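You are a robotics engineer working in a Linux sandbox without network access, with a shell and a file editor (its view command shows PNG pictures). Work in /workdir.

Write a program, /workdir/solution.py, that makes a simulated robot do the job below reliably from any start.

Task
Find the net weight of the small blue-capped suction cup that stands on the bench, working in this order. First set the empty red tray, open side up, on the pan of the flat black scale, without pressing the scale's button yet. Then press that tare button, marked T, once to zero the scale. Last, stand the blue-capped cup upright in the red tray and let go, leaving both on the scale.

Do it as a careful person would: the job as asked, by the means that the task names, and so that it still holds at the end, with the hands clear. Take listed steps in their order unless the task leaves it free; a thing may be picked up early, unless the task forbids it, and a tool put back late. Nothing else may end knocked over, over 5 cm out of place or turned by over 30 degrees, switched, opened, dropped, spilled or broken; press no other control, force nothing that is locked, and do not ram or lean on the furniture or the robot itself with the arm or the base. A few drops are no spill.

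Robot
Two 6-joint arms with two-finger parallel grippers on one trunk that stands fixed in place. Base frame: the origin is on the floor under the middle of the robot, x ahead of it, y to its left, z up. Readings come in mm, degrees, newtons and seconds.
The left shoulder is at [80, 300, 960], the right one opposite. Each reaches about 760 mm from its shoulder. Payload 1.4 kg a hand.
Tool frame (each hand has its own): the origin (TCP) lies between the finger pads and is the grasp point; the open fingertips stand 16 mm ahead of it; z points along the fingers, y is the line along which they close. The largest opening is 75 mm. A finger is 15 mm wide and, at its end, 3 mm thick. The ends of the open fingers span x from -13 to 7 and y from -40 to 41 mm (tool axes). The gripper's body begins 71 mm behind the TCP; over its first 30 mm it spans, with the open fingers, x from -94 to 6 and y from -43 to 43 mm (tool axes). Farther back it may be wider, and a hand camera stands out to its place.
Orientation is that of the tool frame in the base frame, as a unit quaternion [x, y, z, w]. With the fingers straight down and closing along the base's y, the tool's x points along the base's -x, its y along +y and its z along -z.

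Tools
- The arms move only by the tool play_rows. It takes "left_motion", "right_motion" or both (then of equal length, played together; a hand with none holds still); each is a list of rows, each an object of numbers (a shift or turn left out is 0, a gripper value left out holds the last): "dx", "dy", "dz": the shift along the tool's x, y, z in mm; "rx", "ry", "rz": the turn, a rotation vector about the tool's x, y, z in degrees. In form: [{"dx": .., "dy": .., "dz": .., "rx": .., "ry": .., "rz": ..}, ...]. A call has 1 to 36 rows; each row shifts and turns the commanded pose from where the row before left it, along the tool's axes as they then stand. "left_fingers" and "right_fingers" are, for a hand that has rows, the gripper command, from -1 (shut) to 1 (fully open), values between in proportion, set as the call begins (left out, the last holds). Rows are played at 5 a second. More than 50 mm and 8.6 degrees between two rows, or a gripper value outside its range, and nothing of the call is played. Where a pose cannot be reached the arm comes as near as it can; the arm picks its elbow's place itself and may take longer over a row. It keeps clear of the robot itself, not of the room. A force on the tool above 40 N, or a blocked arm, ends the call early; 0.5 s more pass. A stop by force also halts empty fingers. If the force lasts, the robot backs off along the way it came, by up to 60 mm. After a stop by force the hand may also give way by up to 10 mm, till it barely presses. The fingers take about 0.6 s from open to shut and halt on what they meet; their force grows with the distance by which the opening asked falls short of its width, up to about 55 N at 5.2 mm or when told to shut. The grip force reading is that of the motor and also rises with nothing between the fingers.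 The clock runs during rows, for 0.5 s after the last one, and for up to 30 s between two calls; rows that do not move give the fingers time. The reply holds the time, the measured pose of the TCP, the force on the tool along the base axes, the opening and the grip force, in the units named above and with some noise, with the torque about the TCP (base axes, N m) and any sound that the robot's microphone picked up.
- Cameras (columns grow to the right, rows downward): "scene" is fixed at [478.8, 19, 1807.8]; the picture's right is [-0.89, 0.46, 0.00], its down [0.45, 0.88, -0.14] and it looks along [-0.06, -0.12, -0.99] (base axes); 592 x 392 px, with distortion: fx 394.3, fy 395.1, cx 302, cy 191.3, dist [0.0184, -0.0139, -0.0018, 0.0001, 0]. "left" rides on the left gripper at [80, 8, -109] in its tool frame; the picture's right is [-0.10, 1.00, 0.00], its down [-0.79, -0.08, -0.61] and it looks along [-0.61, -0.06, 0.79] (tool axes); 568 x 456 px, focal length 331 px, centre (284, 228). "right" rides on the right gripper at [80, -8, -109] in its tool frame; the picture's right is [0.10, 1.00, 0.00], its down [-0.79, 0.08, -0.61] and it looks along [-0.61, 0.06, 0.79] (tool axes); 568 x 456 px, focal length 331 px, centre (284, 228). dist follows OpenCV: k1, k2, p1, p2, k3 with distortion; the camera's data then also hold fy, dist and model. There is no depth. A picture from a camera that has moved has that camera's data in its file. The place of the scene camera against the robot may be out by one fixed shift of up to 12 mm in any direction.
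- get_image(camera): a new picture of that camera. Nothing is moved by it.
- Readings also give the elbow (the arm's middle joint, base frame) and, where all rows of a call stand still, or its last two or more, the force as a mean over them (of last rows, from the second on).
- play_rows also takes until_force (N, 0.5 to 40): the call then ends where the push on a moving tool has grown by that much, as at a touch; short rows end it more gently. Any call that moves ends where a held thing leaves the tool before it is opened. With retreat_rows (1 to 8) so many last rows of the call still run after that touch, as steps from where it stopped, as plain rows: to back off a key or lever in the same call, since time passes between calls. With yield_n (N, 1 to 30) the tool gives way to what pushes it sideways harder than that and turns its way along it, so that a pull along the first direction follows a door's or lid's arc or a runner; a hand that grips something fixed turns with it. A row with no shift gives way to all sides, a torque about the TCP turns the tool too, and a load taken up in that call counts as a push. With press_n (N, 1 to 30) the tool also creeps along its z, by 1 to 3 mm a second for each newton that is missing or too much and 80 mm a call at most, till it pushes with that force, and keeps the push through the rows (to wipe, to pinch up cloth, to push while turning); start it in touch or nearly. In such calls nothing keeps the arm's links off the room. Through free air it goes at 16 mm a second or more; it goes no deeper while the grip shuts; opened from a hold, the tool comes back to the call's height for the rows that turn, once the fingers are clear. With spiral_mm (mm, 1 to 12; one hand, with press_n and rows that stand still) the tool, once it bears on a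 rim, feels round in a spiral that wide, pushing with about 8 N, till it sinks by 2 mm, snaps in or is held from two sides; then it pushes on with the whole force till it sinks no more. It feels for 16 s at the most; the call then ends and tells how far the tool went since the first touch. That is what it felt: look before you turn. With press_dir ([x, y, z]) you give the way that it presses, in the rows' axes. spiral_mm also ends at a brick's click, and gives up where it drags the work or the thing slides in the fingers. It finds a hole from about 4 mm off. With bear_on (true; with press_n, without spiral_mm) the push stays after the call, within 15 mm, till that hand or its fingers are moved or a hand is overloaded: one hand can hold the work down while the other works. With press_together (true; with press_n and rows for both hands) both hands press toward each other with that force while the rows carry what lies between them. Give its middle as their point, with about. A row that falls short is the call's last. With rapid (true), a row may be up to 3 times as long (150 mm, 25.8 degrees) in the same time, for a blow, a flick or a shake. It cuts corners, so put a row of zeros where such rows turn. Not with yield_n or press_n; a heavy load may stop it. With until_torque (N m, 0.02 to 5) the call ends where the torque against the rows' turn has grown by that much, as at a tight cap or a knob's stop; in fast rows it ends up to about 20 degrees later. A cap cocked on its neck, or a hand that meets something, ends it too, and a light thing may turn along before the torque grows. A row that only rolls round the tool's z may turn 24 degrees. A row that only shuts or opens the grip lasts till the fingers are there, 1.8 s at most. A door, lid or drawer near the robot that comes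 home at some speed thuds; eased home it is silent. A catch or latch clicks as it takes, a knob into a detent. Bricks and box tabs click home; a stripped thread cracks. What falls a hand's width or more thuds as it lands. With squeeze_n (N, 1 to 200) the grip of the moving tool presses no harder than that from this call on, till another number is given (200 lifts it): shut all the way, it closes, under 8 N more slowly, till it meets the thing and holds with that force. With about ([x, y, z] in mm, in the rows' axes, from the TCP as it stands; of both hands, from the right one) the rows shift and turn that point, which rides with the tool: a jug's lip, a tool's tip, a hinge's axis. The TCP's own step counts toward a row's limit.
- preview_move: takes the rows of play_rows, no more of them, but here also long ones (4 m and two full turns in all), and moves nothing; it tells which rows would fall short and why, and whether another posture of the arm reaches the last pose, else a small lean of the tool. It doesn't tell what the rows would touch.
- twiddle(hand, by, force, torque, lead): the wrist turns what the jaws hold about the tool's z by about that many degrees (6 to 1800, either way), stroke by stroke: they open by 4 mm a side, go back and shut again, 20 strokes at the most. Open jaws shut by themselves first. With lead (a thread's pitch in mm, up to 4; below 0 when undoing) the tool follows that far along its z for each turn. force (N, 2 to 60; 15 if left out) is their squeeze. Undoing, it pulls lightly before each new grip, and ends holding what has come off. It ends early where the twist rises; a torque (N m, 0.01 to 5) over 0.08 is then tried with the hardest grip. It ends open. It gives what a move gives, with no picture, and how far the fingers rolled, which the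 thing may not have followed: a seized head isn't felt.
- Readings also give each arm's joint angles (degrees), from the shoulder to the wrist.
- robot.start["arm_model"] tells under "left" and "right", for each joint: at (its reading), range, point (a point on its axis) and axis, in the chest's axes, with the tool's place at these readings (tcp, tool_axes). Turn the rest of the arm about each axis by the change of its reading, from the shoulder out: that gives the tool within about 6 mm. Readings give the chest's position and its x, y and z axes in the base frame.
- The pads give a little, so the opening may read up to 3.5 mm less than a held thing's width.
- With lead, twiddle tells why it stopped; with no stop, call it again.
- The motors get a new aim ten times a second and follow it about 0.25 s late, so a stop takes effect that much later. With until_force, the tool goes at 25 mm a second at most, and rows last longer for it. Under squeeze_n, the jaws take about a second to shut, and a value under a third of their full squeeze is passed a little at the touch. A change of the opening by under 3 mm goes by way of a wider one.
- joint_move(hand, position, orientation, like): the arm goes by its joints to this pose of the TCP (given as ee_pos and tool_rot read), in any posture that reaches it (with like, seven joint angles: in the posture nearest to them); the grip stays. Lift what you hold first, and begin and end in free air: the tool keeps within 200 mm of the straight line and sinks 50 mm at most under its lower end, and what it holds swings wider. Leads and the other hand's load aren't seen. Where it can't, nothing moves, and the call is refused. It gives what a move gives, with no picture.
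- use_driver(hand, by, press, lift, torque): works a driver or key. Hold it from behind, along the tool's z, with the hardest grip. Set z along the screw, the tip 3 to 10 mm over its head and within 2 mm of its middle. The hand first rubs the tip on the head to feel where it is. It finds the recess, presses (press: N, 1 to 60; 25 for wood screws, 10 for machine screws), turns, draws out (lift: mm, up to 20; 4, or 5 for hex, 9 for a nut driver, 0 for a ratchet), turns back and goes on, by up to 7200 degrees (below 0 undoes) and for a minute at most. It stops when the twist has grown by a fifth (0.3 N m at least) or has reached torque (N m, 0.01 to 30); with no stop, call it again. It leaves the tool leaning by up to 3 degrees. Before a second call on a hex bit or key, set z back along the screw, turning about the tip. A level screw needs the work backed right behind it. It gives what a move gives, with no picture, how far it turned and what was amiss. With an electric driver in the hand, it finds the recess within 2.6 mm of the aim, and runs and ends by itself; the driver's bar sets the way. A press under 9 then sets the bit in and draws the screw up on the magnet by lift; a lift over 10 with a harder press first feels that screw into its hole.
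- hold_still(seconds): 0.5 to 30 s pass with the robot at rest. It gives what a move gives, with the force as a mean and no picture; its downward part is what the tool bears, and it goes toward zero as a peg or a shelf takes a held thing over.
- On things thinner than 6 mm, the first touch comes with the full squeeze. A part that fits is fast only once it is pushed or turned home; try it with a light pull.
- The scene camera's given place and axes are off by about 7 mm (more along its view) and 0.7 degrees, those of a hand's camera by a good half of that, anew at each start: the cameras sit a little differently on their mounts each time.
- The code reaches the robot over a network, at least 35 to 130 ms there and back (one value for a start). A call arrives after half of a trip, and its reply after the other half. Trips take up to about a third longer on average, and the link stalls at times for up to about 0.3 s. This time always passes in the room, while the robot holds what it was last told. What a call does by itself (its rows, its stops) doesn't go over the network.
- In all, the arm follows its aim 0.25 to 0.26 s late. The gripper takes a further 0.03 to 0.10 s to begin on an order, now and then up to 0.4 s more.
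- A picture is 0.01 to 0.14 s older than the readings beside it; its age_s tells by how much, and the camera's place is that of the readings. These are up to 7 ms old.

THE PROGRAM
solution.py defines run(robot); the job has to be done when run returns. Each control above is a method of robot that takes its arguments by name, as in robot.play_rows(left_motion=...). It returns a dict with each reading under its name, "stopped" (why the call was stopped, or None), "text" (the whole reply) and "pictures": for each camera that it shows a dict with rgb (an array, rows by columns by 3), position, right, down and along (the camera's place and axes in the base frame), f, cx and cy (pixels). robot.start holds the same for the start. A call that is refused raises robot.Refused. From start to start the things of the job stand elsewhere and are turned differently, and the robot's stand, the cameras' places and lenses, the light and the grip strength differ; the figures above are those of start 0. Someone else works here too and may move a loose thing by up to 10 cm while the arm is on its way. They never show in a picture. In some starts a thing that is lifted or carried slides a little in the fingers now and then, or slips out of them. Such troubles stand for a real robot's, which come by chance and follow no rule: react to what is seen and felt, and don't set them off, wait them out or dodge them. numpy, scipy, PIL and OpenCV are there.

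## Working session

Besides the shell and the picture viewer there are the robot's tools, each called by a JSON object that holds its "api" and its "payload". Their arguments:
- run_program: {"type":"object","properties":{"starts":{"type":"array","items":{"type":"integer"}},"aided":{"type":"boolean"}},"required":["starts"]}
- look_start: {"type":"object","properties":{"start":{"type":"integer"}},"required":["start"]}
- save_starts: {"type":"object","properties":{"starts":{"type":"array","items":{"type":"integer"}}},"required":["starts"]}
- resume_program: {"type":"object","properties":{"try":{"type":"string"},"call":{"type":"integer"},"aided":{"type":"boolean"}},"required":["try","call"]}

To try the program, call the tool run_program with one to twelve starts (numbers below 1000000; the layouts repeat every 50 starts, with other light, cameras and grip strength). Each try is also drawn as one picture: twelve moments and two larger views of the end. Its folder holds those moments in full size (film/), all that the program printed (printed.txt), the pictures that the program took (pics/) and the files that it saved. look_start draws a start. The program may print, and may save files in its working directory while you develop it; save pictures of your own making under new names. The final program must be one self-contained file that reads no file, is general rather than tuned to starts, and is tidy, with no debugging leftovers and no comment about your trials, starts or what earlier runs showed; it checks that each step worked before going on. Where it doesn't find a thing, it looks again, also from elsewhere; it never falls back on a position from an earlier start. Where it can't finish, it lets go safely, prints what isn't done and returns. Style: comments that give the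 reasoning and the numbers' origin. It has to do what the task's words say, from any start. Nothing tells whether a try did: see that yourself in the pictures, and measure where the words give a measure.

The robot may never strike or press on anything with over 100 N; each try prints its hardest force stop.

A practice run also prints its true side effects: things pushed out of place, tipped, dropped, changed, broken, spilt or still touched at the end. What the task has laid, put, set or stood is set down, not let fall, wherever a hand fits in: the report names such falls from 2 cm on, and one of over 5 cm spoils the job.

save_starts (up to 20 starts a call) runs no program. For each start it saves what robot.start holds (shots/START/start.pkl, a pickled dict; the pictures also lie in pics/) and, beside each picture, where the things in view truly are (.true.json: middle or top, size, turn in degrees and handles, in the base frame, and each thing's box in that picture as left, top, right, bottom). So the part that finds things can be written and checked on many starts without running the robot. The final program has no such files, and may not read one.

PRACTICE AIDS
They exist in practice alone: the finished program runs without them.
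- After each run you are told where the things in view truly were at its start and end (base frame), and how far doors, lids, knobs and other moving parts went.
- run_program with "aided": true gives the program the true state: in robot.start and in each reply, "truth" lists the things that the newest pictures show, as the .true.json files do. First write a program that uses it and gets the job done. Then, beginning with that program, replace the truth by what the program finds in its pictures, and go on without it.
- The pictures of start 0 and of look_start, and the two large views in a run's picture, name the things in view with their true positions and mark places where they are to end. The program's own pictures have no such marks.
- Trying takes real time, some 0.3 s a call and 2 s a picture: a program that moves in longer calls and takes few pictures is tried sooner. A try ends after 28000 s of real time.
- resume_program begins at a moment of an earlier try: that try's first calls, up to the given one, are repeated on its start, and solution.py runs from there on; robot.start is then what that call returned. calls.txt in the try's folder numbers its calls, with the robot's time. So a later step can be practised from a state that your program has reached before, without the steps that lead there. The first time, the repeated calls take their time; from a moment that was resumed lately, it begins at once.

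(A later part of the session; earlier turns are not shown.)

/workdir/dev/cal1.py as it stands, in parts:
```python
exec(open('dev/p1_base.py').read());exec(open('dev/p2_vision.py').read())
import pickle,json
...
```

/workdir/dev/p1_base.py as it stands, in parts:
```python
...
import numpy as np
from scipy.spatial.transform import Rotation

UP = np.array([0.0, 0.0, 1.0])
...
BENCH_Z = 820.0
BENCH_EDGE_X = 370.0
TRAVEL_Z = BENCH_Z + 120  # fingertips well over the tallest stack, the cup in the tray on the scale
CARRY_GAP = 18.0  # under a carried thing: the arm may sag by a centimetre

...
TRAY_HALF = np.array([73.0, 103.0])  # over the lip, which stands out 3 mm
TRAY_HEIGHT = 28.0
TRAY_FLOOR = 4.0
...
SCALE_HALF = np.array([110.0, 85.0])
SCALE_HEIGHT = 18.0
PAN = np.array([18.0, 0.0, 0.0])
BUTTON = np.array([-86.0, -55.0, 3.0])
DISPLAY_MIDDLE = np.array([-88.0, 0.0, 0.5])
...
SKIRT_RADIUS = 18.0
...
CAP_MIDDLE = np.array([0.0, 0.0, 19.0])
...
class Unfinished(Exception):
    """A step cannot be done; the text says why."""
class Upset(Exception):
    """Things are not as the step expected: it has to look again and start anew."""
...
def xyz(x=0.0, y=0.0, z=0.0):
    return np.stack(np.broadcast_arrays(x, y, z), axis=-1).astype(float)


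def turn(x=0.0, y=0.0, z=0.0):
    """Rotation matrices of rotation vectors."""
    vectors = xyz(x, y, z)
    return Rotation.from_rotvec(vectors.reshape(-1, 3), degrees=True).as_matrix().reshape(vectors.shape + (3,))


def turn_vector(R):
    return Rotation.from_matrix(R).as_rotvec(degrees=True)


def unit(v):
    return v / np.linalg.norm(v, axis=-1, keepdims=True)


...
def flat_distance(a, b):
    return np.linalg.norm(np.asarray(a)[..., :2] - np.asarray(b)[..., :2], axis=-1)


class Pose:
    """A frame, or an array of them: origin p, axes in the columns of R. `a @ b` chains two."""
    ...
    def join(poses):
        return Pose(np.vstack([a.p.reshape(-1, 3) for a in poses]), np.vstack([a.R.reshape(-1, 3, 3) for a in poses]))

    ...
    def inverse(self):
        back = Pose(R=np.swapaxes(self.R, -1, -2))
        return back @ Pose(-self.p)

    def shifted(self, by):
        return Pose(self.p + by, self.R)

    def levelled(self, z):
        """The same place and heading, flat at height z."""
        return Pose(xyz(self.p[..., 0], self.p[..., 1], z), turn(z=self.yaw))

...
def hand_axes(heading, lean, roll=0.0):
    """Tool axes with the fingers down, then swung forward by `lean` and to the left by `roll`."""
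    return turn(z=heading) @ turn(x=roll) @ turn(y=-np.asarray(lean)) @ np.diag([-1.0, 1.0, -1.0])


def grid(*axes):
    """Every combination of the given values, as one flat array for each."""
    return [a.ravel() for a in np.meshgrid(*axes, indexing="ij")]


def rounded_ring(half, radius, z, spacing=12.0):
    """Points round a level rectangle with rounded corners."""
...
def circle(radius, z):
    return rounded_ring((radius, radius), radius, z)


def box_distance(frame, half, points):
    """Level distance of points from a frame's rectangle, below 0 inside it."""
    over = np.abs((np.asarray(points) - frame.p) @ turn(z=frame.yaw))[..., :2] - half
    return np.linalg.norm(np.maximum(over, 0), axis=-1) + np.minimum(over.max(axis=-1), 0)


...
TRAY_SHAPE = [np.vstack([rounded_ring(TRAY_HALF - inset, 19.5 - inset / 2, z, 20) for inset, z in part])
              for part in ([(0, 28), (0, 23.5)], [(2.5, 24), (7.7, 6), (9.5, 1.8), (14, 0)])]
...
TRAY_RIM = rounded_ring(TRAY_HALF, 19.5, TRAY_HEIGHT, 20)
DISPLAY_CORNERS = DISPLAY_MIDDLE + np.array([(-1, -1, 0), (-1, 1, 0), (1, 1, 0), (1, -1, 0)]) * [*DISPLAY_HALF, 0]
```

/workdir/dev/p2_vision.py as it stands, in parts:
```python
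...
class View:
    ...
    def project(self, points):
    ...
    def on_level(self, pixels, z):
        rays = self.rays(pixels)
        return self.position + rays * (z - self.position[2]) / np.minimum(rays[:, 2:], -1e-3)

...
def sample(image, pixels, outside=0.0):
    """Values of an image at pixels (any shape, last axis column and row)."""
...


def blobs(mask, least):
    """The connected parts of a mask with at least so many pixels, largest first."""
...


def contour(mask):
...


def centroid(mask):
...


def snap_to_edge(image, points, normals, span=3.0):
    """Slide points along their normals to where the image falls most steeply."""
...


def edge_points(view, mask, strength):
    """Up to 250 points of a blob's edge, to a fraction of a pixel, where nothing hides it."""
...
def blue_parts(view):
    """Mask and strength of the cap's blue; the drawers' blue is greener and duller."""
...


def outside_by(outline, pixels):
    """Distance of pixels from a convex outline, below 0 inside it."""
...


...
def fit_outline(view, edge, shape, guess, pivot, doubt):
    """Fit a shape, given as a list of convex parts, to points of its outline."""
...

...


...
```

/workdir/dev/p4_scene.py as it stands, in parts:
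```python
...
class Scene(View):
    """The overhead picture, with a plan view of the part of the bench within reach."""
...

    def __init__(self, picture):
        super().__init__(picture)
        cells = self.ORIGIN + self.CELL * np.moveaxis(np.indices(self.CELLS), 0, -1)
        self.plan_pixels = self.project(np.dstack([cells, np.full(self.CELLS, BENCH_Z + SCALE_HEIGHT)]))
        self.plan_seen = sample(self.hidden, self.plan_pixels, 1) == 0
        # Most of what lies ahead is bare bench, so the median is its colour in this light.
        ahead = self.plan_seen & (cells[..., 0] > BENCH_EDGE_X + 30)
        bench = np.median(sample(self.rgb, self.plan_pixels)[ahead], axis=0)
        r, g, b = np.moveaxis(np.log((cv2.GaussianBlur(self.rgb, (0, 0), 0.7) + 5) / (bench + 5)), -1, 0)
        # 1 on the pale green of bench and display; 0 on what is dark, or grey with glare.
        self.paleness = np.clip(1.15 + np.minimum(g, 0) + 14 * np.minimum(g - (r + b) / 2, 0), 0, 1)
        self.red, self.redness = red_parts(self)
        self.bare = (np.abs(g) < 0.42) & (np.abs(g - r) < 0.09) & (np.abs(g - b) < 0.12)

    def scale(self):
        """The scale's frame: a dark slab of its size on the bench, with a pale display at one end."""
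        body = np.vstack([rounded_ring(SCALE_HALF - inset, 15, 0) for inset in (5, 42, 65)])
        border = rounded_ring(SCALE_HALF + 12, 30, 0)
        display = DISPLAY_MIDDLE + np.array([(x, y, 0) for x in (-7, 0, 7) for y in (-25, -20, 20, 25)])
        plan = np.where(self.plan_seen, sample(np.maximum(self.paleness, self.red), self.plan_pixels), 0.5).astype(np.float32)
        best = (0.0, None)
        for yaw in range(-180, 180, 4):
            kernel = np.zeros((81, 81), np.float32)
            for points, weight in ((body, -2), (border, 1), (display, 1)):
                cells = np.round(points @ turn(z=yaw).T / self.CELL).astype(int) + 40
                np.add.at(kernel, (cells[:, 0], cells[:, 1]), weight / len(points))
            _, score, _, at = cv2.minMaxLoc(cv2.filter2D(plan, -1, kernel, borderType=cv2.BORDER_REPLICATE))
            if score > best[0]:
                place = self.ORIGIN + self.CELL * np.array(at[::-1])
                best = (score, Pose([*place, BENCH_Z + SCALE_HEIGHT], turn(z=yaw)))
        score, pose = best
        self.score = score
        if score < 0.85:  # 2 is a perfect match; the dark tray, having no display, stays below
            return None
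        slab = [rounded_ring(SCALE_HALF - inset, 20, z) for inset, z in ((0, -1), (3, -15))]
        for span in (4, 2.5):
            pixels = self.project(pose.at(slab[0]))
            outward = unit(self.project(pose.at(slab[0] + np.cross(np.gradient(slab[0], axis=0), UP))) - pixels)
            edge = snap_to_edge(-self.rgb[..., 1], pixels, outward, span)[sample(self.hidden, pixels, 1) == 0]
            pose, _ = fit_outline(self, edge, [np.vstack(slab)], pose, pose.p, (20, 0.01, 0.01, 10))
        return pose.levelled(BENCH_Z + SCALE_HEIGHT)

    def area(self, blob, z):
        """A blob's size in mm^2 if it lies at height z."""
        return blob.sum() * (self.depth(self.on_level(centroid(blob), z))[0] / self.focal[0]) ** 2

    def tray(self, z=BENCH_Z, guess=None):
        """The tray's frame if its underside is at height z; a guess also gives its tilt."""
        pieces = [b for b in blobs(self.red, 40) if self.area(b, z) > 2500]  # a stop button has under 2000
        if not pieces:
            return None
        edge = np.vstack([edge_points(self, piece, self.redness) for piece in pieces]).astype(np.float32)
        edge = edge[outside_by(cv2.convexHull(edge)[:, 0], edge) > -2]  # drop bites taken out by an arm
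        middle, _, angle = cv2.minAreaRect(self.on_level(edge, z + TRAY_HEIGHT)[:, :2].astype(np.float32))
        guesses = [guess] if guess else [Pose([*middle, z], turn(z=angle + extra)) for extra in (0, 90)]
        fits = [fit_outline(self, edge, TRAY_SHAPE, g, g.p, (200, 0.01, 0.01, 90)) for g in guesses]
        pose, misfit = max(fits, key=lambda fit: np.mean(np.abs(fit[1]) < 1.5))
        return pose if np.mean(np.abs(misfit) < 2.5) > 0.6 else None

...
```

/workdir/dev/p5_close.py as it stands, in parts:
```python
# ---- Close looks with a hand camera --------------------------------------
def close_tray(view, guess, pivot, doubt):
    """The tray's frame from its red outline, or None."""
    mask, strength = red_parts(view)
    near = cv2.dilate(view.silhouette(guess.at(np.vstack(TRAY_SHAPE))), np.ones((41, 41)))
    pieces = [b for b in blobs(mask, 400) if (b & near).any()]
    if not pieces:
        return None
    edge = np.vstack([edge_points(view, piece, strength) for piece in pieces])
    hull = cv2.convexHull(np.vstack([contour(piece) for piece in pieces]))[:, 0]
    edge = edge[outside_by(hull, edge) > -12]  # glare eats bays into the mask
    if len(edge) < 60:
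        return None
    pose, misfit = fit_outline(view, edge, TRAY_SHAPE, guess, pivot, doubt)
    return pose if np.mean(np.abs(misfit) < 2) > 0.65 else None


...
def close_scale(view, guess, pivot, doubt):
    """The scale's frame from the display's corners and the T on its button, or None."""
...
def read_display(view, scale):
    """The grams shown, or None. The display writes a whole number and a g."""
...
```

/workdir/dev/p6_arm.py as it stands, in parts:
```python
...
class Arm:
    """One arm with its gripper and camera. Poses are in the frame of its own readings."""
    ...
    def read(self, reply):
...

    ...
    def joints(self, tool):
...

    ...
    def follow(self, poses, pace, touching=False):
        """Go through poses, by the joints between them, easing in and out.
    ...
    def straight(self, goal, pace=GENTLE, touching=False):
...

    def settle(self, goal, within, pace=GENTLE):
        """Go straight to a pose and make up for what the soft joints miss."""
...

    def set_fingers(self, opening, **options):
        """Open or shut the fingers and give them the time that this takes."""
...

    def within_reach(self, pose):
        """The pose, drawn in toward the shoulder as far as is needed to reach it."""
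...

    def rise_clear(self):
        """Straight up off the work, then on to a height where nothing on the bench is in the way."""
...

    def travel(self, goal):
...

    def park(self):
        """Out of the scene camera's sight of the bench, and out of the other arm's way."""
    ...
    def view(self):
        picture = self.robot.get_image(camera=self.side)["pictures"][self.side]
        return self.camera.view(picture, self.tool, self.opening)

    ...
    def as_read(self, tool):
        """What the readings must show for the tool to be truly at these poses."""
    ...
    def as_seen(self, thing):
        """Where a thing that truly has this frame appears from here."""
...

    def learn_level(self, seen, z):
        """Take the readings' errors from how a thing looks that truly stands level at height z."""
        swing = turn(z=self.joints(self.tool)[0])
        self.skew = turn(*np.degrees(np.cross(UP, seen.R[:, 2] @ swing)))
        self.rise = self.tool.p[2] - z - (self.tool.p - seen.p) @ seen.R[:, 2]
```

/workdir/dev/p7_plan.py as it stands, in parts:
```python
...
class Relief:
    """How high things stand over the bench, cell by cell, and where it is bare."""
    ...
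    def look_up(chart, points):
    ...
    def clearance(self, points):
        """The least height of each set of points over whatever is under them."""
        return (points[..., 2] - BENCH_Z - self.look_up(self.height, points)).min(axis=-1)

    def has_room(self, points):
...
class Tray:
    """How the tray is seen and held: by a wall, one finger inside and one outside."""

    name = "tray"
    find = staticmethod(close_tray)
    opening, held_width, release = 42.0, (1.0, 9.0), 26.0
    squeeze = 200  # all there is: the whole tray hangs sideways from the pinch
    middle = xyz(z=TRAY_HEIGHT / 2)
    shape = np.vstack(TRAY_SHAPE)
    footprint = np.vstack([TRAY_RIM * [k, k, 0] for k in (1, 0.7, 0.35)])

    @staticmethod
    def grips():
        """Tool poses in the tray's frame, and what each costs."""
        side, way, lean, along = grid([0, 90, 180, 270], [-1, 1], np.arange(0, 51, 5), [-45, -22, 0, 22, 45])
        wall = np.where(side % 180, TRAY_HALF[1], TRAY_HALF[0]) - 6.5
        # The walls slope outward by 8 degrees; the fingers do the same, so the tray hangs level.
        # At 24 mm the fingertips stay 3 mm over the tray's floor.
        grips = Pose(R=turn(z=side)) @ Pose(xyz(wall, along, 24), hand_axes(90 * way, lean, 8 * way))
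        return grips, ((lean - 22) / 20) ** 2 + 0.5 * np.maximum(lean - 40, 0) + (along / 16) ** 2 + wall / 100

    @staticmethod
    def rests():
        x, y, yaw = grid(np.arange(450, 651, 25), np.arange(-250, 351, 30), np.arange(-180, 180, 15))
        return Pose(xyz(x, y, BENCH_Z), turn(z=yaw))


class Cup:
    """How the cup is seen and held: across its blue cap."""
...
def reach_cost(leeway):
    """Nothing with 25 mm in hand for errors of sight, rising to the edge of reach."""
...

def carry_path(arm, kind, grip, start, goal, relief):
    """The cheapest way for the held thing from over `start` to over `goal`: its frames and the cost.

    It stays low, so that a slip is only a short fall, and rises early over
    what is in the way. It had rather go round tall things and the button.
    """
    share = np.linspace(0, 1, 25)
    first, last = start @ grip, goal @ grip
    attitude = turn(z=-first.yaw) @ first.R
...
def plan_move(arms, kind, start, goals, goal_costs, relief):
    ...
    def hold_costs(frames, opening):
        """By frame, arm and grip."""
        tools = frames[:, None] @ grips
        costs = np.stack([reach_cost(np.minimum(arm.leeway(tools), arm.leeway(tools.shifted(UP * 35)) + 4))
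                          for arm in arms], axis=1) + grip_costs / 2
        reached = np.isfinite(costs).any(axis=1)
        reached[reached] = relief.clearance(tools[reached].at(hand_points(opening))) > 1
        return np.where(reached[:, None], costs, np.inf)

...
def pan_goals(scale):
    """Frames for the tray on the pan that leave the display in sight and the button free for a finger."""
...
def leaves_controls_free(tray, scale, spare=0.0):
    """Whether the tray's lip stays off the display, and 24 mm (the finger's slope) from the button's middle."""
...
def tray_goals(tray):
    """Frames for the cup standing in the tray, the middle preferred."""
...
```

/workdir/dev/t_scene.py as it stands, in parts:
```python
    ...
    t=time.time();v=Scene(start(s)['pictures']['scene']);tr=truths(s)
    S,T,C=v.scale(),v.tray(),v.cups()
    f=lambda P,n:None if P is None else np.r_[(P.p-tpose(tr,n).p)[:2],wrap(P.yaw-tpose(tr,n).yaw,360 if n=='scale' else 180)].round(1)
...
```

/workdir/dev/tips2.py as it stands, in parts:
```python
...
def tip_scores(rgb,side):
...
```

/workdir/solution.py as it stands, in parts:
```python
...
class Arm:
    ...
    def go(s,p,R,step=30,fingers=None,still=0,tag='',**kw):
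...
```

View /workdir/pics/a.png

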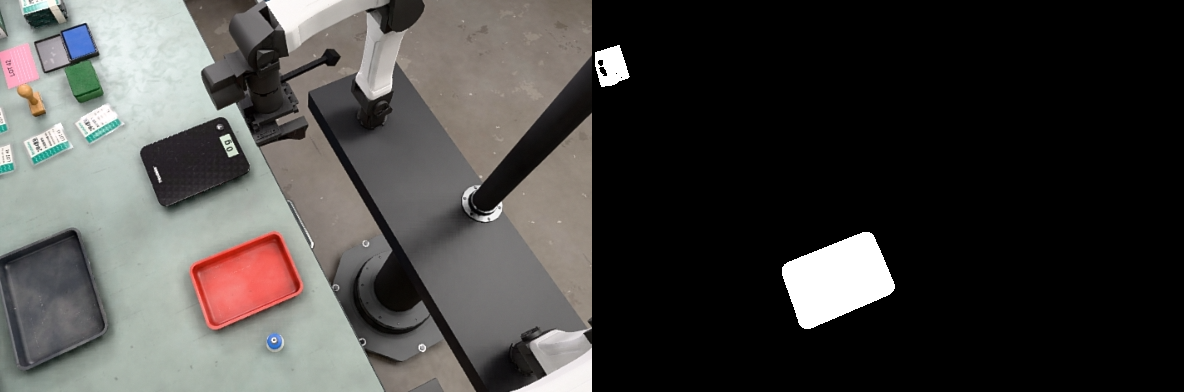

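```bash
cd /workdir/dev; python3 - <<'E'
import re
def sub(f,a,b):
    s=open(f).read();assert s.count(a)==1,(f,a,s.count(a));open(f,'w').write(s.replace(a,b))
sub('p1_base.py',"from scipy.spatial.transform","from scipy.optimize import linprog\nfrom scipy.spatial.transform")
sub('p1_base.py',"BENCH_EDGE_X = 370.0\n","BENCH_EDGE_X = 370.0\nREACH_X = 800.0  # nothing beyond can be gripped\n")
f='p4_scene.py'
sub(f,'''    def __init__(self, picture):
        super().__init__(picture)
''','''    def __init__(self, picture, shift=0.0):
        super().__init__(picture)
        self.position += shift
''')
s=open(f).read()
a=s.index('    def scale(self):');b=s.index('    def area(self')
s=s[:a]+'''    def scale(self):
        """The scale's frame: a dark slab of its size on the bench, with a pale display at one end."""
        body = np.vstack([rounded_ring(SCALE_HALF - inset, 15, 0) for inset in (5, 42, 65)])
        border = rounded_ring(SCALE_HALF + 12, 30, 0)
        display = DISPLAY_MIDDLE + xyz(*grid([-7, 0, 7], [-25, -20, 20, 25]))
        beside_display = DISPLAY_MIDDLE + xyz(*grid([-10, 0, 10], [-72, -39, 39, 50, 61, 72]))
        pale, not_dark = (np.where(self.plan_seen, sample(image, self.plan_pixels), 0.5).astype(np.float32)
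                          for image in (self.paleness, np.maximum(self.paleness, self.red)))
        best = (0.0, None)
        for yaw in range(-180, 180, 4):
            match = 0
            # The tray may cover body and border, but not the display's end.
            for plan, parts in ((pale, ((body, -1.3), (display, 1))), (not_dark, ((beside_display, -0.7), (border, 1)))):
                kernel = np.zeros((81, 81), np.float32)
                for points, weight in parts:
                    cells = np.round(points @ turn(z=yaw).T / self.CELL).astype(int) + 40
                    np.add.at(kernel, (cells[:, 0], cells[:, 1]), weight / len(points))
                match += cv2.filter2D(plan, -1, kernel, borderType=cv2.BORDER_REPLICATE)
            _, score, _, at = cv2.minMaxLoc(match)
            if score > best[0]:
                place = self.ORIGIN + self.CELL * np.array(at[::-1])
                best = (score, Pose([*place, BENCH_Z + SCALE_HEIGHT], turn(z=yaw)))
        score, pose = best
        self.score = score #DEV
        if score < 1.1:  # 2 is a perfect match; without a display a dark slab gets 1 at most
            return None
        slab = [rounded_ring(SCALE_HALF - inset, 20, z) for inset, z in ((0, -1), (3, -15))]
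        covered = self.hidden | cv2.dilate(self.red.astype(np.uint8), np.ones((9, 9)))
        for span in (4, 2.5):
            pixels = self.project(pose.at(slab[0]))
            outward = unit(self.project(pose.at(slab[0] + np.cross(np.gradient(slab[0], axis=0), UP))) - pixels)
            edge = snap_to_edge(-self.rgb[..., 1], pixels, outward, span)[sample(covered, pixels, 1) == 0]
            pose, _ = fit_outline(self, edge, [np.vstack(slab)], pose, pose.p, (20, 0.01, 0.01, 10))
        return pose.levelled(BENCH_Z + SCALE_HEIGHT)

'''+s[b:]
a=s.index('    def tray(self');
s=s[:a]+'''    def tray(self, scale):
        """The tray's frame, be it on the bench, on the scale or leaning on its edge."""
        pieces = blobs(self.red, 150)
        if not pieces or self.area(pieces[0], BENCH_Z) < 10000:  # a third of the tray, more than a card has
            return None
        edge = edge_points(self, pieces[0], self.redness).astype(np.float32)
        edge = edge[outside_by(cv2.convexHull(edge)[:, 0], edge) > -2]  # drop bites taken out by the cup
        middle, _, angle = cv2.minAreaRect(self.on_level(edge, BENCH_Z + TRAY_HEIGHT)[:, :2].astype(np.float32))
        guesses = [Pose([*middle, 0], turn(z=angle + extra)) for extra in (0, 90)]
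        for _ in range(2):
            fits = [fit_outline(self, edge, TRAY_SHAPE, at_rest(g, scale), g.p, (200, 0.01, 0.001, 90)) for g in guesses]
            pose, misfit = max(fits, key=lambda fit: np.mean(np.abs(fit[1]) < 1.5))
            guesses = [pose]
        return at_rest(pose, scale) if np.mean(np.abs(misfit) < 2.5) > 0.6 else None

    def cups(self):
        """Places of the blue caps of the cup's size within reach, if they stand on the bench."""
        places = []
        for blob in blobs(cv2.morphologyEx(blue_parts(self)[0].astype(np.uint8), cv2.MORPH_CLOSE, np.ones((3, 3))), 12):
            place = self.on_level(centroid(blob), BENCH_Z + CAP_MIDDLE[2])[0] - CAP_MIDDLE
            # The control box's blue button has white all round it, not bench, tray or scale.
            ground = sample(self.bare | (self.paleness < 0.2), self.project(place + circle(32, 0))).mean()
            plump = blob.sum() > 1.3 * cv2.minEnclosingCircle(contour(blob))[1] ** 2
            if 200 < self.area(blob, BENCH_Z) < 1100 and plump and ground > 0.3 and BENCH_EDGE_X - 60 < place[0] < REACH_X:
                places.append(place)
        return places


def at_rest(tray, scale):
    """The tray's frame when it has sunk as low as bench and scale let it."""
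    flat = tray.levelled(BENCH_Z)
    under = SCALE_HEIGHT * (box_distance(scale, SCALE_HALF - 20, flat.at(TRAY_UNDERSIDE)) < 18)
    height, ahead, aside = linprog([1, 0, 0], -np.c_[np.ones(len(under)), TRAY_UNDERSIDE[:, :2]], -under,
                                   bounds=(None, None)).x
    return flat @ Pose(xyz(z=height), turn(*np.degrees([aside, -ahead, 0])))


'''
open(f,'w').write(s)
sub('p1_base.py',"DISPLAY_CORNERS = ","TRAY_UNDERSIDE = xyz(*grid(np.linspace(-59, 59, 15), np.linspace(-89, 89, 21)))\nDISPLAY_CORNERS = ")
sub('t_scene.py',"S,T,C=v.scale(),v.tray(),v.cups()","S=v.scale();T,C=v.tray(S),v.cups()")
f='p7_plan.py'
sub(f,"42.0, (1.0, 9.0), 26.0","42.0, (1.0, 9.0), 38.0")
sub(f,'''        return (points[..., 2] - BENCH_Z - self.look_up(self.height, points)).min(axis=-1)
''','''        guard = (SCALE_HEIGHT + 15) * (flat_distance(points, self.button) < 24)  # no finger near the button
        return (points[..., 2] - BENCH_Z - np.maximum(self.look_up(self.height, points), guard)).min(axis=-1)
''')
sub(f,'''        costs = np.stack([reach_cost(np.minimum(arm.leeway(tools), arm.leeway(tools.shifted(UP * 35)) + 4))
                          for arm in arms], axis=1) + grip_costs / 2
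''','''        costs = np.stack([posture_cost(arm, tools) for arm in arms], axis=1) + grip_costs / 2
''')
sub(f,'''def carry_path(''','''def posture_cost(arm, tools):
    """What it costs to work at tool poses and just over them; a straight wrist is read most truly."""
    roll, spin = np.moveaxis(arm.joints(tools)[..., 4:], -1, 0)
    leeway = np.minimum(arm.leeway(tools), arm.leeway(tools.shifted(UP * HOVER)) + 4)
    return reach_cost(leeway) + (roll / 60) ** 2 + (spin / 90) ** 2


def carry_path(''')
sub('p1_base.py',"CARRY_GAP =","HOVER = 35.0  # over a grip: the fingertips are then level with the thing's top or higher\nSTAND_OFF = 110.0  # behind a grip: from there the hand camera sees most of the tray\nCARRY_GAP =")
E
cat > p8_job.py <<'E'
# ---- The job -------------------------------------------------------------
class Job:
    """The three steps. What comes next is always decided from a fresh look at the bench."""

    FINGERTIP = np.array([3.5, 0.0, 16.0])  # near the shut fingers' lowest edge when they lean forward

    def __init__(self, robot):
        self.robot = robot
        self.arms = [Arm(robot, side) for side in ("left", "right")]
        self.scene_shift = None  # what the scene camera's place is off, once a hand camera has told
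        self.scene = self.scale = self.tray = self.cup = None
        self.tared = False
        self.presses = 0

    # Looking
    def survey(self):
        """Take the arms out of sight and find the three things from above."""
        for arm in self.arms:
            arm.park()
        picture = self.robot.get_image(camera="scene")["pictures"]["scene"]
        self.scene = Scene(picture, 0.0 if self.scene_shift is None else self.scene_shift)
        self.scale = self.scene.scale() or self.scale
        if not self.scale:
            raise Upset("the scale is not in sight")
        self.tray = self.scene.tray(self.scale)
        if not self.tray:
            raise Upset("the tray is not in sight")
        places = self.scene.cups()
        if not places:
            raise Upset("the cup is not in sight")
        place = min(places, key=lambda p: flat_distance(p, (self.cup or self.tray).p))
        floor = self.floor_at(place)
        self.cup = Pose(self.scene.on_level(self.scene.project(place + CAP_MIDDLE), floor + CAP_MIDDLE[2])[0] - CAP_MIDDLE)

    def floor_at(self, place):
        """The height of what the cup would stand on there."""
        if box_distance(self.tray, TRAY_HALF, place) < 0:
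            return self.tray.p[2] + TRAY_FLOOR
        return BENCH_Z + SCALE_HEIGHT * (box_distance(self.scale, SCALE_HALF, place) < 0)

    def tray_is_on_pan(self):
        # The pan is 140 mm across, so with its middle within 25 mm the tray rests squarely on it.
        return flat_distance(self.tray.p, self.scale.at(PAN)) < 25 and leaves_controls_free(self.tray, self.scale)

    def cup_is_in_tray(self):
        return box_distance(self.tray, TRAY_HALF, self.cup.p) < -(SKIRT_RADIUS + 14) and self.cup.tilt < 20

    def plan_press(self):
        """The arm for the button, and its tool pose on the button in the scale's frame."""
        heading, lean = grid(np.arange(-40, 41, 5), np.arange(15, 41, 5))
        touches = Pose(BUTTON, hand_axes(heading, lean)) @ Pose(-self.FINGERTIP)
        costs = np.array([posture_cost(arm, self.scale @ touches) for arm in self.arms]) + (heading / 50) ** 2 + lean / 30
        if not np.isfinite(costs.min()):
            raise Unfinished("the scale's button is out of reach")
        arm, touch = np.unravel_index(costs.argmin(), costs.shape)
        return self.arms[arm], touches[touch]

    def visit_scale(self):
        """Bring a hand camera over the display: the arm, its pose for a press, the scale as seen, and the view."""
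        arm, touch = self.plan_press()
        for aside, back in ((25, 75), (25, 110), (-15, 90), (65, 90)):
            vantage = arm.as_read(self.scale @ Pose(xyz(y=aside)) @ touch @ Pose(xyz(z=-back)))
            arm.travel(vantage)
            arm.straight(vantage, arm.CARRY)
            view = arm.view()
            seen = close_scale(view, arm.as_seen(self.scale), arm.tool.p, WIDE_DOUBT)
            if seen and arm.camera.seated:
                arm.learn_level(seen, self.scale.p[2])
                return arm, touch, seen, view
        raise Upset("the hand camera does not find the scale")

    def align_scene_camera(self):
        arm, _, seen, _ = self.visit_scale()
        self.scene_shift = (arm.as_true(seen).p - self.scale.p) * [1, 1, 0]

    # Moving a thing
    def sight(self, arm, kind, expected, doubt, within):
        """The thing's frame by the hand camera, if it is still about where it was."""
        seen = kind.find(arm.view(), expected, arm.tool.p, doubt)
        if not seen:
            raise Upset(f"the hand camera does not find the {kind.name}")
        if flat_distance(seen.at(kind.footprint), expected.at(kind.footprint)).max() > within:
            raise Upset(f"the {kind.name} is not where it was seen before")
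        return seen

    def pick(self, arm, kind, grip, thing):
        arm.travel(arm.as_read(thing @ grip @ Pose(xyz(z=-STAND_OFF))))
        seen = self.sight(arm, kind, arm.as_seen(thing), WIDE_DOUBT, 30)
        if kind is Tray and thing.tilt < 1:
            arm.learn_level(seen, thing.p[2])
        arm.settle(arm.within_reach((seen @ grip).shifted(UP * HOVER)), (4, 4, 8), arm.CARRY)
        arm.set_fingers(kind.opening)
        seen = self.sight(arm, kind, seen, CLOSE_DOUBT, 12)
        for _ in range(3):
            arm.settle(seen @ grip, 2.5)
            seen = self.sight(arm, kind, seen, CLOSE_DOUBT, 12)
            if np.abs((seen @ grip).p - arm.tool.p).max() < 4:
                break
        arm.set_fingers(0, squeeze_n=kind.squeeze)
        arm.loaded = True
        self.check_hold(arm, kind)

    @staticmethod
    def check_hold(arm, kind):
        if not kind.held_width[0] < arm.opening < kind.held_width[1]:
            raise Upset(f"the {kind.name} is not between the fingers")

    def measure_grip(self, arm, kind, grip):
        """The grip as it is now: the thing may have sagged or slid."""
        self.check_hold(arm, kind)
        seen = kind.find(arm.view(), arm.tool @ grip.inverse(), arm.tool.p, HELD_DOUBT)
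        return seen.inverse() @ arm.tool if seen else grip

    def set_down(self, arm, kind, down):
        """Lower the held thing till it stands, and let go."""
        arm.settle(down.shifted(UP * 8), (2.5, 2.5, 5))
        for beyond in (3, 6, 9):  # the soft arm presses with under half a newton for each mm
            arm.straight(down.shifted(-UP * beyond), touching=True)
            if arm.tool.p[2] < down.p[2] + 1:
                break
        arm.set_fingers(kind.release)
        arm.loaded, arm.sag = False, np.zeros(6)
        arm.rise_clear()

    def move(self, kind, thing, goals, goal_costs):
        """Take a thing to one of the goals, or to a place on the way there."""
        relief = Relief(self.scene, self.scale, self.tray, self.cup, thing)
        plan = plan_move(self.arms, kind, thing, goals, goal_costs, relief)
        if not plan:
            raise Upset(f"no grip reaches the {kind.name}")
        arm, grip, end = plan
        self.pick(arm, kind, grip, thing)
        arm.settle(arm.tool.shifted(UP * CARRY_GAP), (9, 9, 5))
        grip = self.measure_grip(arm, kind, grip)
        path, _ = carry_path(arm, kind, grip, thing, end, relief)
        if path is None:
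            self.set_down(arm, kind, arm.as_read(thing @ grip))
            raise Upset(f"the {kind.name} sits too far askew in the fingers")
        arm.follow(arm.as_read(path @ grip), arm.CARRY)
        grip = self.measure_grip(arm, kind, grip)
        self.set_down(arm, kind, arm.as_read(end @ grip))

    def let_go(self):
        for arm in self.arms:
            if arm.loaded and arm.opening > 1:
                arm.set_fingers(Cup.release)
            arm.loaded, arm.sag = False, np.zeros(6)
            arm.rise_clear()

    # The scale
    def tare(self):
        arm, touch, seen, view = self.visit_scale()
        vantage = arm.tool
        grams = read_display(view, seen)
        if grams == 0 and self.presses:
            self.tared = True
            return
        if not grams:
            raise Upset("the display does not show the tray's weight")
        arm.set_fingers(0, squeeze_n=20)
        for height in (30, 12):
            arm.settle(seen @ Pose(UP * height) @ touch, (1.5, 1.5, 4), arm.CARRY)
            seen = close_scale(arm.view(), seen, arm.tool.p, CLOSE_DOUBT) or seen
        arm.settle(seen @ Pose(UP * 8) @ touch, (1.5, 1.5, 4))
        self.presses += 1
        arm.straight(seen @ Pose(-UP * (10 + 8 * self.presses)) @ touch, touching=True)
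        arm.straight(seen @ Pose(UP * 30) @ touch, touching=True)
        arm.straight(vantage, arm.CARRY)
        view = arm.view()
        seen = close_scale(view, seen, arm.tool.p, WIDE_DOUBT)
        self.tared = bool(seen) and read_display(view, seen) == 0

    def weigh(self):
        """The net weight, after a close look that the cup stands upright."""
        arm, _, seen, view = self.visit_scale()
        grams = read_display(view, seen)
        arm.park()
        return grams

    def next_step(self):
        """Do what the bench's state calls for; True once nothing is left."""
        self.survey()
        if self.scene_shift is None:
            self.align_scene_camera()
        elif not self.tray_is_on_pan():
            self.move(Tray, self.tray, *pan_goals(self.scale))
        elif not self.tared:
            self.tare()
        elif not self.cup_is_in_tray():
            self.move(Cup, self.cup, *tray_goals(self.tray))
        else:
            print(f"Done. Net weight of the cup: {self.weigh()} g.")
            return True
        return False


def run(robot):
    job = Job(robot)
    for _ in range(14):
        try:
            if job.next_step():
                return
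        except Upset as upset:
            print(f"Looking again: {upset}.")
            job.let_go()
E
python3 - <<'E'
def sub(f,a,b):
    s=open(f).read();assert s.count(a)==1,(f,a,s.count(a));open(f,'w').write(s.replace(a,b))
sub('p6_arm.py','''    def learn_level(''','''    def as_true(self, seen):
        return self.as_seen(Pose()).inverse() @ seen

    def learn_level(''')
sub('p5_close.py','''def close_tray(''','''# How far a guess may be off in place, height, tilt and heading: at a first look,
# after a look from nearby, and for a thing in the fingers.
WIDE_DOUBT, CLOSE_DOUBT, HELD_DOUBT = (200, 6, 3, 90), (200, 2.5, 1, 90), (4, 4, 8, 4)


def close_tray(''')
E
cat > tail.py <<'E'


# ======== DEV LOGGING ========
import pickle as _pk, time as _tm
np.set_printoptions(suppress=True, linewidth=220, precision=1)
_LOG = []; _ST = {'truth': [], 'n': 0, 't': 0, 'pic': None}
def _f(P):
    if P is None: return 'None'
    if isinstance(P, Pose): return f'{P.p} yaw{P.yaw:.1f} tilt{min(P.tilt,180-P.tilt):.1f}'
    return str(P)
def _truth():
    out = ''
    for t in _ST['truth'] or []:
        k = {'red hold tray': 'tray', 'blue-capped suction cup': 'cup', 'check scale': 'scale'}.get(t['name'])
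        if k and 'centre' in t: out += f" {k}{t['centre'][:2]}z{t['foot_top_z'][0]} y{t.get('yaw')} t{t.get('tilt')}"
        if 'tare' in t['name'] and t.get('now'): out += f" btn {t['now']}"
    return ' TRUE' + out if out else ''
class _Robot:
    def __init__(s, r): s.r = r; s.start = r.start; s.Refused = r.Refused
    def play_rows(s, **k):
        rep = s.r.play_rows(**k); _ST['n'] += 1; _ST['t'] = rep['time']; _ST['rep'] = rep
        snd = [l for l in rep['text'].split('\n') if 'sound' in l or 'heard' in l]
        if snd or rep['stopped']: print('   !!', _ST['n'], snd, rep['stopped'])
        return rep
    def hold_still(s, **k):
        _ST['n'] += 1; return s.r.hold_still(**k)
    def get_image(s, camera):
        rep = s.r.get_image(camera=camera); _ST['n'] += 1; _ST['truth'] = rep.get('truth'); return rep
def _pack(v):
    d = dict(v.__dict__); d = {k: d[k] for k in ('position', 'axes', 'focal', 'centre', 'dist')}
    d['png'] = cv2.imencode('.png', np.dstack([v.rgb.astype(np.uint8), v.hidden]))[1]; return d
def _plain(x):
    if isinstance(x, Pose): return ('Pose', x.p, x.R)
    if isinstance(x, View): return ('View', _pack(x))
    if isinstance(x, (list, tuple)): return [_plain(y) for y in x]
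    return x
def _wrapfind(name, f):
    def g(*a):
        t = _tm.process_time(); r = f(*a)
        print(f"  [{_ST['n']}] {name}: {_f(r)}" + (f' d{r.p - a[1].p}' if isinstance(r, Pose) and isinstance(a[1], Pose) else '') + f' {_tm.process_time()-t:.1f}s' + _truth())
        _LOG.append((_ST['n'], name, _plain(a), _plain(r), _ST['truth'])); return r
    return g
for _n in ('close_tray', 'close_cup', 'close_scale', 'read_display', 'fallen_cup'):
    if _n in globals(): globals()[_n] = _wrapfind(_n, globals()[_n])
Tray.find = staticmethod(close_tray); Cup.find = staticmethod(close_cup)
def _after(cls, name, say):
    f = getattr(cls, name)
    def g(s, *a, **k):
        r = None
        try:
            r = f(s, *a, **k); return r
        finally: say(s, r, *a, **k)
    setattr(cls, name, g)
def _sayfollow(s, r, poses, pace, touching=False):
    g = Pose.join([poses])[-1]
    print(f"     [{_ST['n']}] t{_ST['t']} {s.side[0]} to {_f(g)} err{s.tool.p - g.p} F{_ST['rep'][s.side + '_force']} w{s.opening} lw{s.leeway(g):.0f}" + ' touch' * touching)
_after(Arm, 'follow', _sayfollow)
_after(Arm, 'set_fingers', lambda s, r, o, **k: print(f"     [{_ST['n']}] fingers {o} -> {s.opening} f{_ST['rep'][s.side + '_grasp_force']} at {s.tool.p}"))
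_after(Arm, 'learn_level', lambda s, r, *a: print('  level', s.side, turn_vector(s.skew), f'rise {s.rise:.1f} cam', s.camera.place, s.camera.tip_scores.round(2).tolist()))
def _saysurvey(s, r):
    print(f"SURVEY [{_ST['n']}] t{_ST['t']} scale {_f(s.scale)} ({getattr(s.scene,'score',0):.2f}) tray {_f(s.tray)} cup {_f(s.cup)} shift {s.scene_shift}" + _truth())
    if s.scene: _LOG.append((_ST['n'], 'survey', _plain([s.scene]), _plain([s.scale, s.tray, s.cup]), _ST['truth']))
_after(Job, 'survey', _saysurvey)
_after(Job, 'measure_grip', lambda s, r, a, k, g: r and print('  grip change', r.p - g.p, turn_vector(r.R @ g.R.T)))
_pm = plan_move
def plan_move(arms, kind, start, *a):
    t = _tm.process_time(); r = _pm(arms, kind, start, *a)
    print('PLAN', kind.name, r and f'{r[0].side} grip {_f(r[1])} end {_f(r[2])}', f'{_tm.process_time()-t:.1f}s'); return r
_run = run
def run(robot):
    try: _run(_Robot(robot))
    finally:
        print('END calls', _ST['n'], 'time', _ST['t']); _pk.dump(_LOG, open('log.pkl', 'wb'))
E
cat > ../mk.sh <<'E'
#!/bin/bash
cd /workdir
if [ "$1" = final ]; then cat dev/p[0-9]_*.py | grep -v '#DEV' > solution.py
else cat dev/p[0-9]_*.py dev/tail.py $1 > solution.py; fi
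python3 -c "exec(open('solution.py').read())" && wc -l solution.py
E
chmod +x ../mk.sh; cd ..; ./mk.sh; python3 dev/t_scene.py | cut -c1-90
```

```text
1257 solution.py
0 1.83 [-3.1 -4.1  0.4] [-4.7  0.4 -0.2] [[-5.0, -2.0]] [353.0] 0.8s
1 1.67 [ 7.3  5.2 -0.2] [ 7.1  6.5 -0.4] [[7.0, 7.0]] [353.0] 0.9s
2 1.80 [-8.1  6.7  0.9] [-12.9   3.5   0.8] [[-12.0, 2.0]] [353.0] 0.8s
3 1.82 [-10.1   0.7   0. ] [-10.9  -1.8  -0.2] [[-9.0, -3.0]] [353.0] 0.8s
4 1.82 [-0.7 15.1 -0.2] [-0.8 10.4 -0.1] [[1.0, 11.0]] [353.0] 0.8s
5 1.92 [ 2.6 -0.2 -0.3] [ 3.9 -0.1 -0.6] [[5.0, 3.0]] [353.0] 0.8s
6 1.80 [-6.6 -2.9  0.5] [-8.3 -1.4  0.2] [[-9.0, 6.0]] [303.0] 0.8s
7 1.93 [ 9.7  5.6 -0.1] [9.3 4.3 0. ] [[10.0, 6.0]] [353.0] 0.8s
8 1.65 [-1.  -2.9  0.1] [-3.1 -2.8 -0.1] [[-4.0, -3.0]] [353.0] 0.8s
9 1.87 [-9.1  5.3  0.2] [-11.1   1.6  -0.6] [[-4.0, 3.0]] [353.0] 0.8s
10 1.85 [-8.5 -3.8 -0.1] [-9.3 -6.6  0.4] [[-7.0, -8.0]] [353.0] 0.8s
11 1.93 [-1.1 -4.6  0.5] [-3.9 -5.   0.3] [[-5.0, -4.0]] [353.0] 0.8s
12 1.89 [ 19.1 -13.8   0.2] [ 19.6 -11.1   0.2] [[19.0, -9.0]] [353.0] 0.8s
13 1.82 [-5.1  0.9  0.7] [-6.3  3.4  0.4] [[-10.0, 5.0]] [353.0] 0.8s
14 1.69 [ 1.9  2.4 -0.2] [0.2 1.1 0.4] [[-3.0, -4.0]] [353.0] 0.8s
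15 1.89 [15.7  3.3 -0.7] [17.5  2.1 -0.2] [[19.0, 1.0]] [303.0] 0.9s
16 1.81 [-2.7 -7.2  0.1] [-3.6 -6.5 -0.2] [[-4.0, -5.0]] [353.0] 0.9s
17 1.89 [-6.5  6.4 -0.1] [-7.3  4.9  0.3] [[-6.0, 5.0]] [353.0] 0.8s
18 1.50 [ 21.1 -17.9   0.5] [ 21.8 -13.5   0.2] [[19.0, -13.0]] [353.0] 0.9s
19 1.54 [ 3.4  9.2 -0. ] [ 5.8 11.2 -0.3] [[4.0, 15.0]] [353.0] 0.8s
20 1.90 [-5.1 -9.4 -0.2] [ -4.7 -10.3  -0.4] [[-3.0, -10.0]] [353.0] 0.8s
21 1.88 [ 6.9 11.4  0.3] [ 7.3  8.8 -0.4] [[10.0, 8.0]] [353.0] 0.9s
22 1.82 [15.7 -1.9  0. ] [15.2 -0.4 -0.1] [[15.0, -1.0]] [353.0] 0.9s
23 1.92 [13.1  0.6  0.3] [10.6 -2.5 -0.3] [[13.0, -5.0]] [353.0] 0.9s
24 1.78 [24.5  6.2 -0.6] [25.4  6.3  0.2] [[27.0, 7.0]] [353.0] 0.9s
25 1.89 [ 8.3 -1.9  0.1] [ 6.3 -1.4  0.3] [[7.0, -4.0]] [353.0] 0.9s
26 1.85 [-10.9  20.3  -0.5] [-9.8 16.6 -0.1] [[-9.0, 15.0]] [] 1.0s
27 1.88 [-19.1  -2.9  -0.1] [-18.5  -7.2  -0.9] [[-15.0, -9.0]] [353.0] 0.9s
28 1.79 [18.2 16.   0.6] [15.1 13.4  0.7] [[17.0, 12.0]] [] 0.8s
29 1.91 [-4.2 22.9  0.8] [-6.1 22.5  1. ] [[-9.0, 21.0]] [353.0] 0.9s
30 1.75 [ 8.2  6.9 -0.4] [10.4  7.2 -0.1] [[10.0, 8.0]] [353.0] 1.0s
31 1.86 [-4.7 11.4 -0.1] [-6.1  8.9  0.3] [[-8.0, 11.0]] [] 1.0s
32 1.68 [ 2.1 -5.7  0.8] [-0.8 -8.5  0.8] [[2.0, -12.0]] [] 0.9s
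33 1.84 [-1.2  6.4 -0.4] [-0.5  7.8  0.2] [[-1.0, 10.0]] [353.0] 0.9s
34 1.95 [12.2  3.6  0.1] [11.5  1.8 -0.1] [[12.0, -3.0]] [353.0] 0.9s
35 1.70 [ 7.4 -6.   0.4] [ 5.  -4.3  0.2] [[3.0, -3.0]] [303.0] 0.9s
36 1.83 [5.6 8.3 0.6] [2.5 7.7 0.5] [[4.0, 5.0]] [353.0] 0.9s
37 1.82 [3.6 3.  0.2] [ 1.3 -0.8 -0.1] [[4.0, -1.0]] [353.0] 0.9s
38 1.91 [ 19.8 -12.4   0.3] [ 16.9 -14.6   0. ] [[16.0, -16.0]] [353.0] 0.9s
39 1.88 [10.7  0.6 -0.1] [11.2 -4.2 -0.7] [[12.0, -2.0]] [353.0] 0.9s
```

{"api": "run_program", "payload": {"starts": [1], "aided": true}}

```text
start 1: the program ran to its end; ended at 310 s after 189 calls; force stops 0; side effects: none; picture: runs/005_start1/film.png
truly, at the start (base frame, mm): red hold tray middle [577.0, 143.0, 834.0], turned -80.0 degrees; check scale pan top [548.0, -75.0, 838.0], turned -90.0 degrees; check scale tare button middle [444.0, -130.0, 839.0], slid to -0.0 (shut 0.0, open 2.0); blue-capped suction cup middle [514.0, 309.0, 841.0], turned -149.0 degrees; red hold tray top [577.0, 143.0, 824.0], turned -80.0 degrees; check scale middle [530.0, -75.0, 829.0], turned -90.0 degrees; spares drawer middle [562.0, -182.0, 701.0], slid to 0.0 (shut 0.0, open 340.0)
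truly, at the end (base frame, mm): red hold tray middle [565.0, -70.0, 852.0], turned -179.0 degrees; check scale pan top [548.0, -75.0, 838.0], turned -90.0 degrees; check scale tare button middle [444.0, -130.0, 839.0], slid to -0.0 (shut 0.0, open 2.0); blue-capped suction cup middle [567.0, -56.0, 863.0], turned -168.0 degrees; red hold tray top [565.0, -70.0, 842.0], turned -179.0 degrees
truly, parts that move: check scale tare button slides from 0 (shut) to 2 (open) mm: -0 at the start, -0 to 2 on the way, -0 at the end; spares drawer slides from 0 (shut) to 340 (open) mm: 0 at the start, 0 to 0 on the way, 0 at the end; emergency stop slides from 0 (shut) to 8 (open) mm: 0 at the start, 0 to 0 on the way, 0 at the end; belt stop button slides from 0 (shut) to 4 (open) mm: -0 at the start, -0 to -0 on the way, -0 at the end; count reset button slides from 0 (shut) to 4 (open) mm: -0 at the start, -0 to -0 on the way, -0 at the end
lt45.3 err[-1.9  0.8 -1.5] F[-1.4, -1.2, -3.2] w27.0 lw188
  [174] close_cup: [512.8 311.7 846.3] yaw-11.0 tilt3.9 d[-4.2  2.4 -1.7] 0.0s TRUE tray[559.0, -66.0]z838.0 y-179.0 t0 cup[513.0, 310.0]z836.0 y-149.0 t0 scale[530.0, -75.0]z820.0 y-90.0 t0
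  grip change [ 3.7 -2.5  1.4] [ 2.1 -2.5 -0. ]
     [175] t282.8 l to [560.3 -60.2 893. ] yaw-28.8 tilt47.6 err[-0.7 -0.3  2.5] F[-9.1, 7.3, -1.2] w27.0 lw43
  [176] close_cup: [559.  -57.1 871. ] yaw-28.9 tilt5.2 d[-0.3  0.9  0.2] 0.0s TRUE tray[559.0, -66.0]z838.0 y-179.0 t0 cup[561.0, -49.0]z856.0 y-167.0 t4 scale[530.0, -75.0]z820.0 y-90.0 t0
  grip change [ 0.7 -0.2 -0.2] [-1.2  0.  -0.2]
     [177] t284.3 l to [560.9 -60.7 882.9] yaw-29.1 tilt47.6 err[-1.9  0.5 -2. ] F[-1.7, 0.5, 0.7] w27.0 lw46
     [178] t285.6 l to [560.9 -60.7 871.9] yaw-29.1 tilt47.6 err[ 1.7 -2.5  8.8] F[0.4, -1.5, 3.2] w27.0 lw49 touch
     [179] t287.0 l to [560.9 -60.7 868.9] yaw-29.1 tilt47.6 err[ 3.8 -3.9 11.8] F[-1.2, 0.2, 3.5] w27.0 lw49 touch
     [180] t288.4 l to [560.9 -60.7 865.9] yaw-29.1 tilt47.6 err[ 4.8 -4.6 14.4] F[-5.0, 2.7, 2.9] w27.0 lw50 touch
     [181] fingers 52.0 -> 52.0 f0.0 at [562.8 -63.2 873.4]
     [182] t292.0 l to [562.8 -63.2 940. ] yaw-29.4 tilt48.9 err[-0.8  0.9 -2.7] F[-7.4, 5.0, -2.7] w52.0 lw31
     [183] fingers 75.0 -> 75.1 f0.0 at [562.1 -62.6 938.1]
     [184] t299.1 l to [ 203.5  504.9 1000. ] yaw27.5 tilt10.0 err[-2.9 -2.7 -2.1] F[4.3, 2.7, 3.0] w75.1 lw56
SURVEY [185] t299.1 scale [529.9 -66.2 838. ] yaw-0.1 tilt0.0 (1.89) tray [564.  -60.5 838. ] yaw1.0 tilt0.0 cup [566.2 -46.6 842. ] yaw0.0 tilt0.0 shift [-7.4  3.4  0. ] TRUE tray[565.0, -70.0]z838.0 y-179.0 t0 cup[567.0, -56.0]z842.0 y-168.0 t0
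     [186] t304.3 r to [423.7 -97.7 940. ] yaw4.9 tilt19.8 err[-1.7  0.3  0.3] F[-3.4, -2.4, -0.7] w74.9 lw89
     [187] t305.5 r to [423.7 -97.7 932.7] yaw4.9 tilt19.8 err[-1.7 -2.  -1.6] F[-0.9, -0.1, 1.3] w74.9 lw93
  [188] close_scale: [537.7 -65.8 850.1] yaw2.0 tilt4.9 d[ 0.6 -0.7 -0.4] 0.1s TRUE tray[565.0, -70.0]z838.0 y-179.0 t0 cup[567.0, -56.0]z842.0 y-168.0 t0 scale[530.0, -75.0]z820.0 y-90.0 t0
  level right [-1.7 -4.6  0. ] rise 2.1 cam [  76.9   -8.  -107.1] [1.25, 1.22]
  [188] read_display: 26 0.0s TRUE tray[565.0, -70.0]z838.0 y-179.0 t0 cup[567.0, -56.0]z842.0 y-168.0 t0 scale[530.0, -75.0]z820.0 y-90.0 t0
     [189] t309.7 r to [ 203.3 -504.7 1000. ] yaw-27.5 tilt10.0 err[-0.1  0.3  0. ] F[3.0, -2.1, 1.4] w74.9 lw56
Done. Net weight of the cup: 26 g.
END calls 189 time 309.7
```

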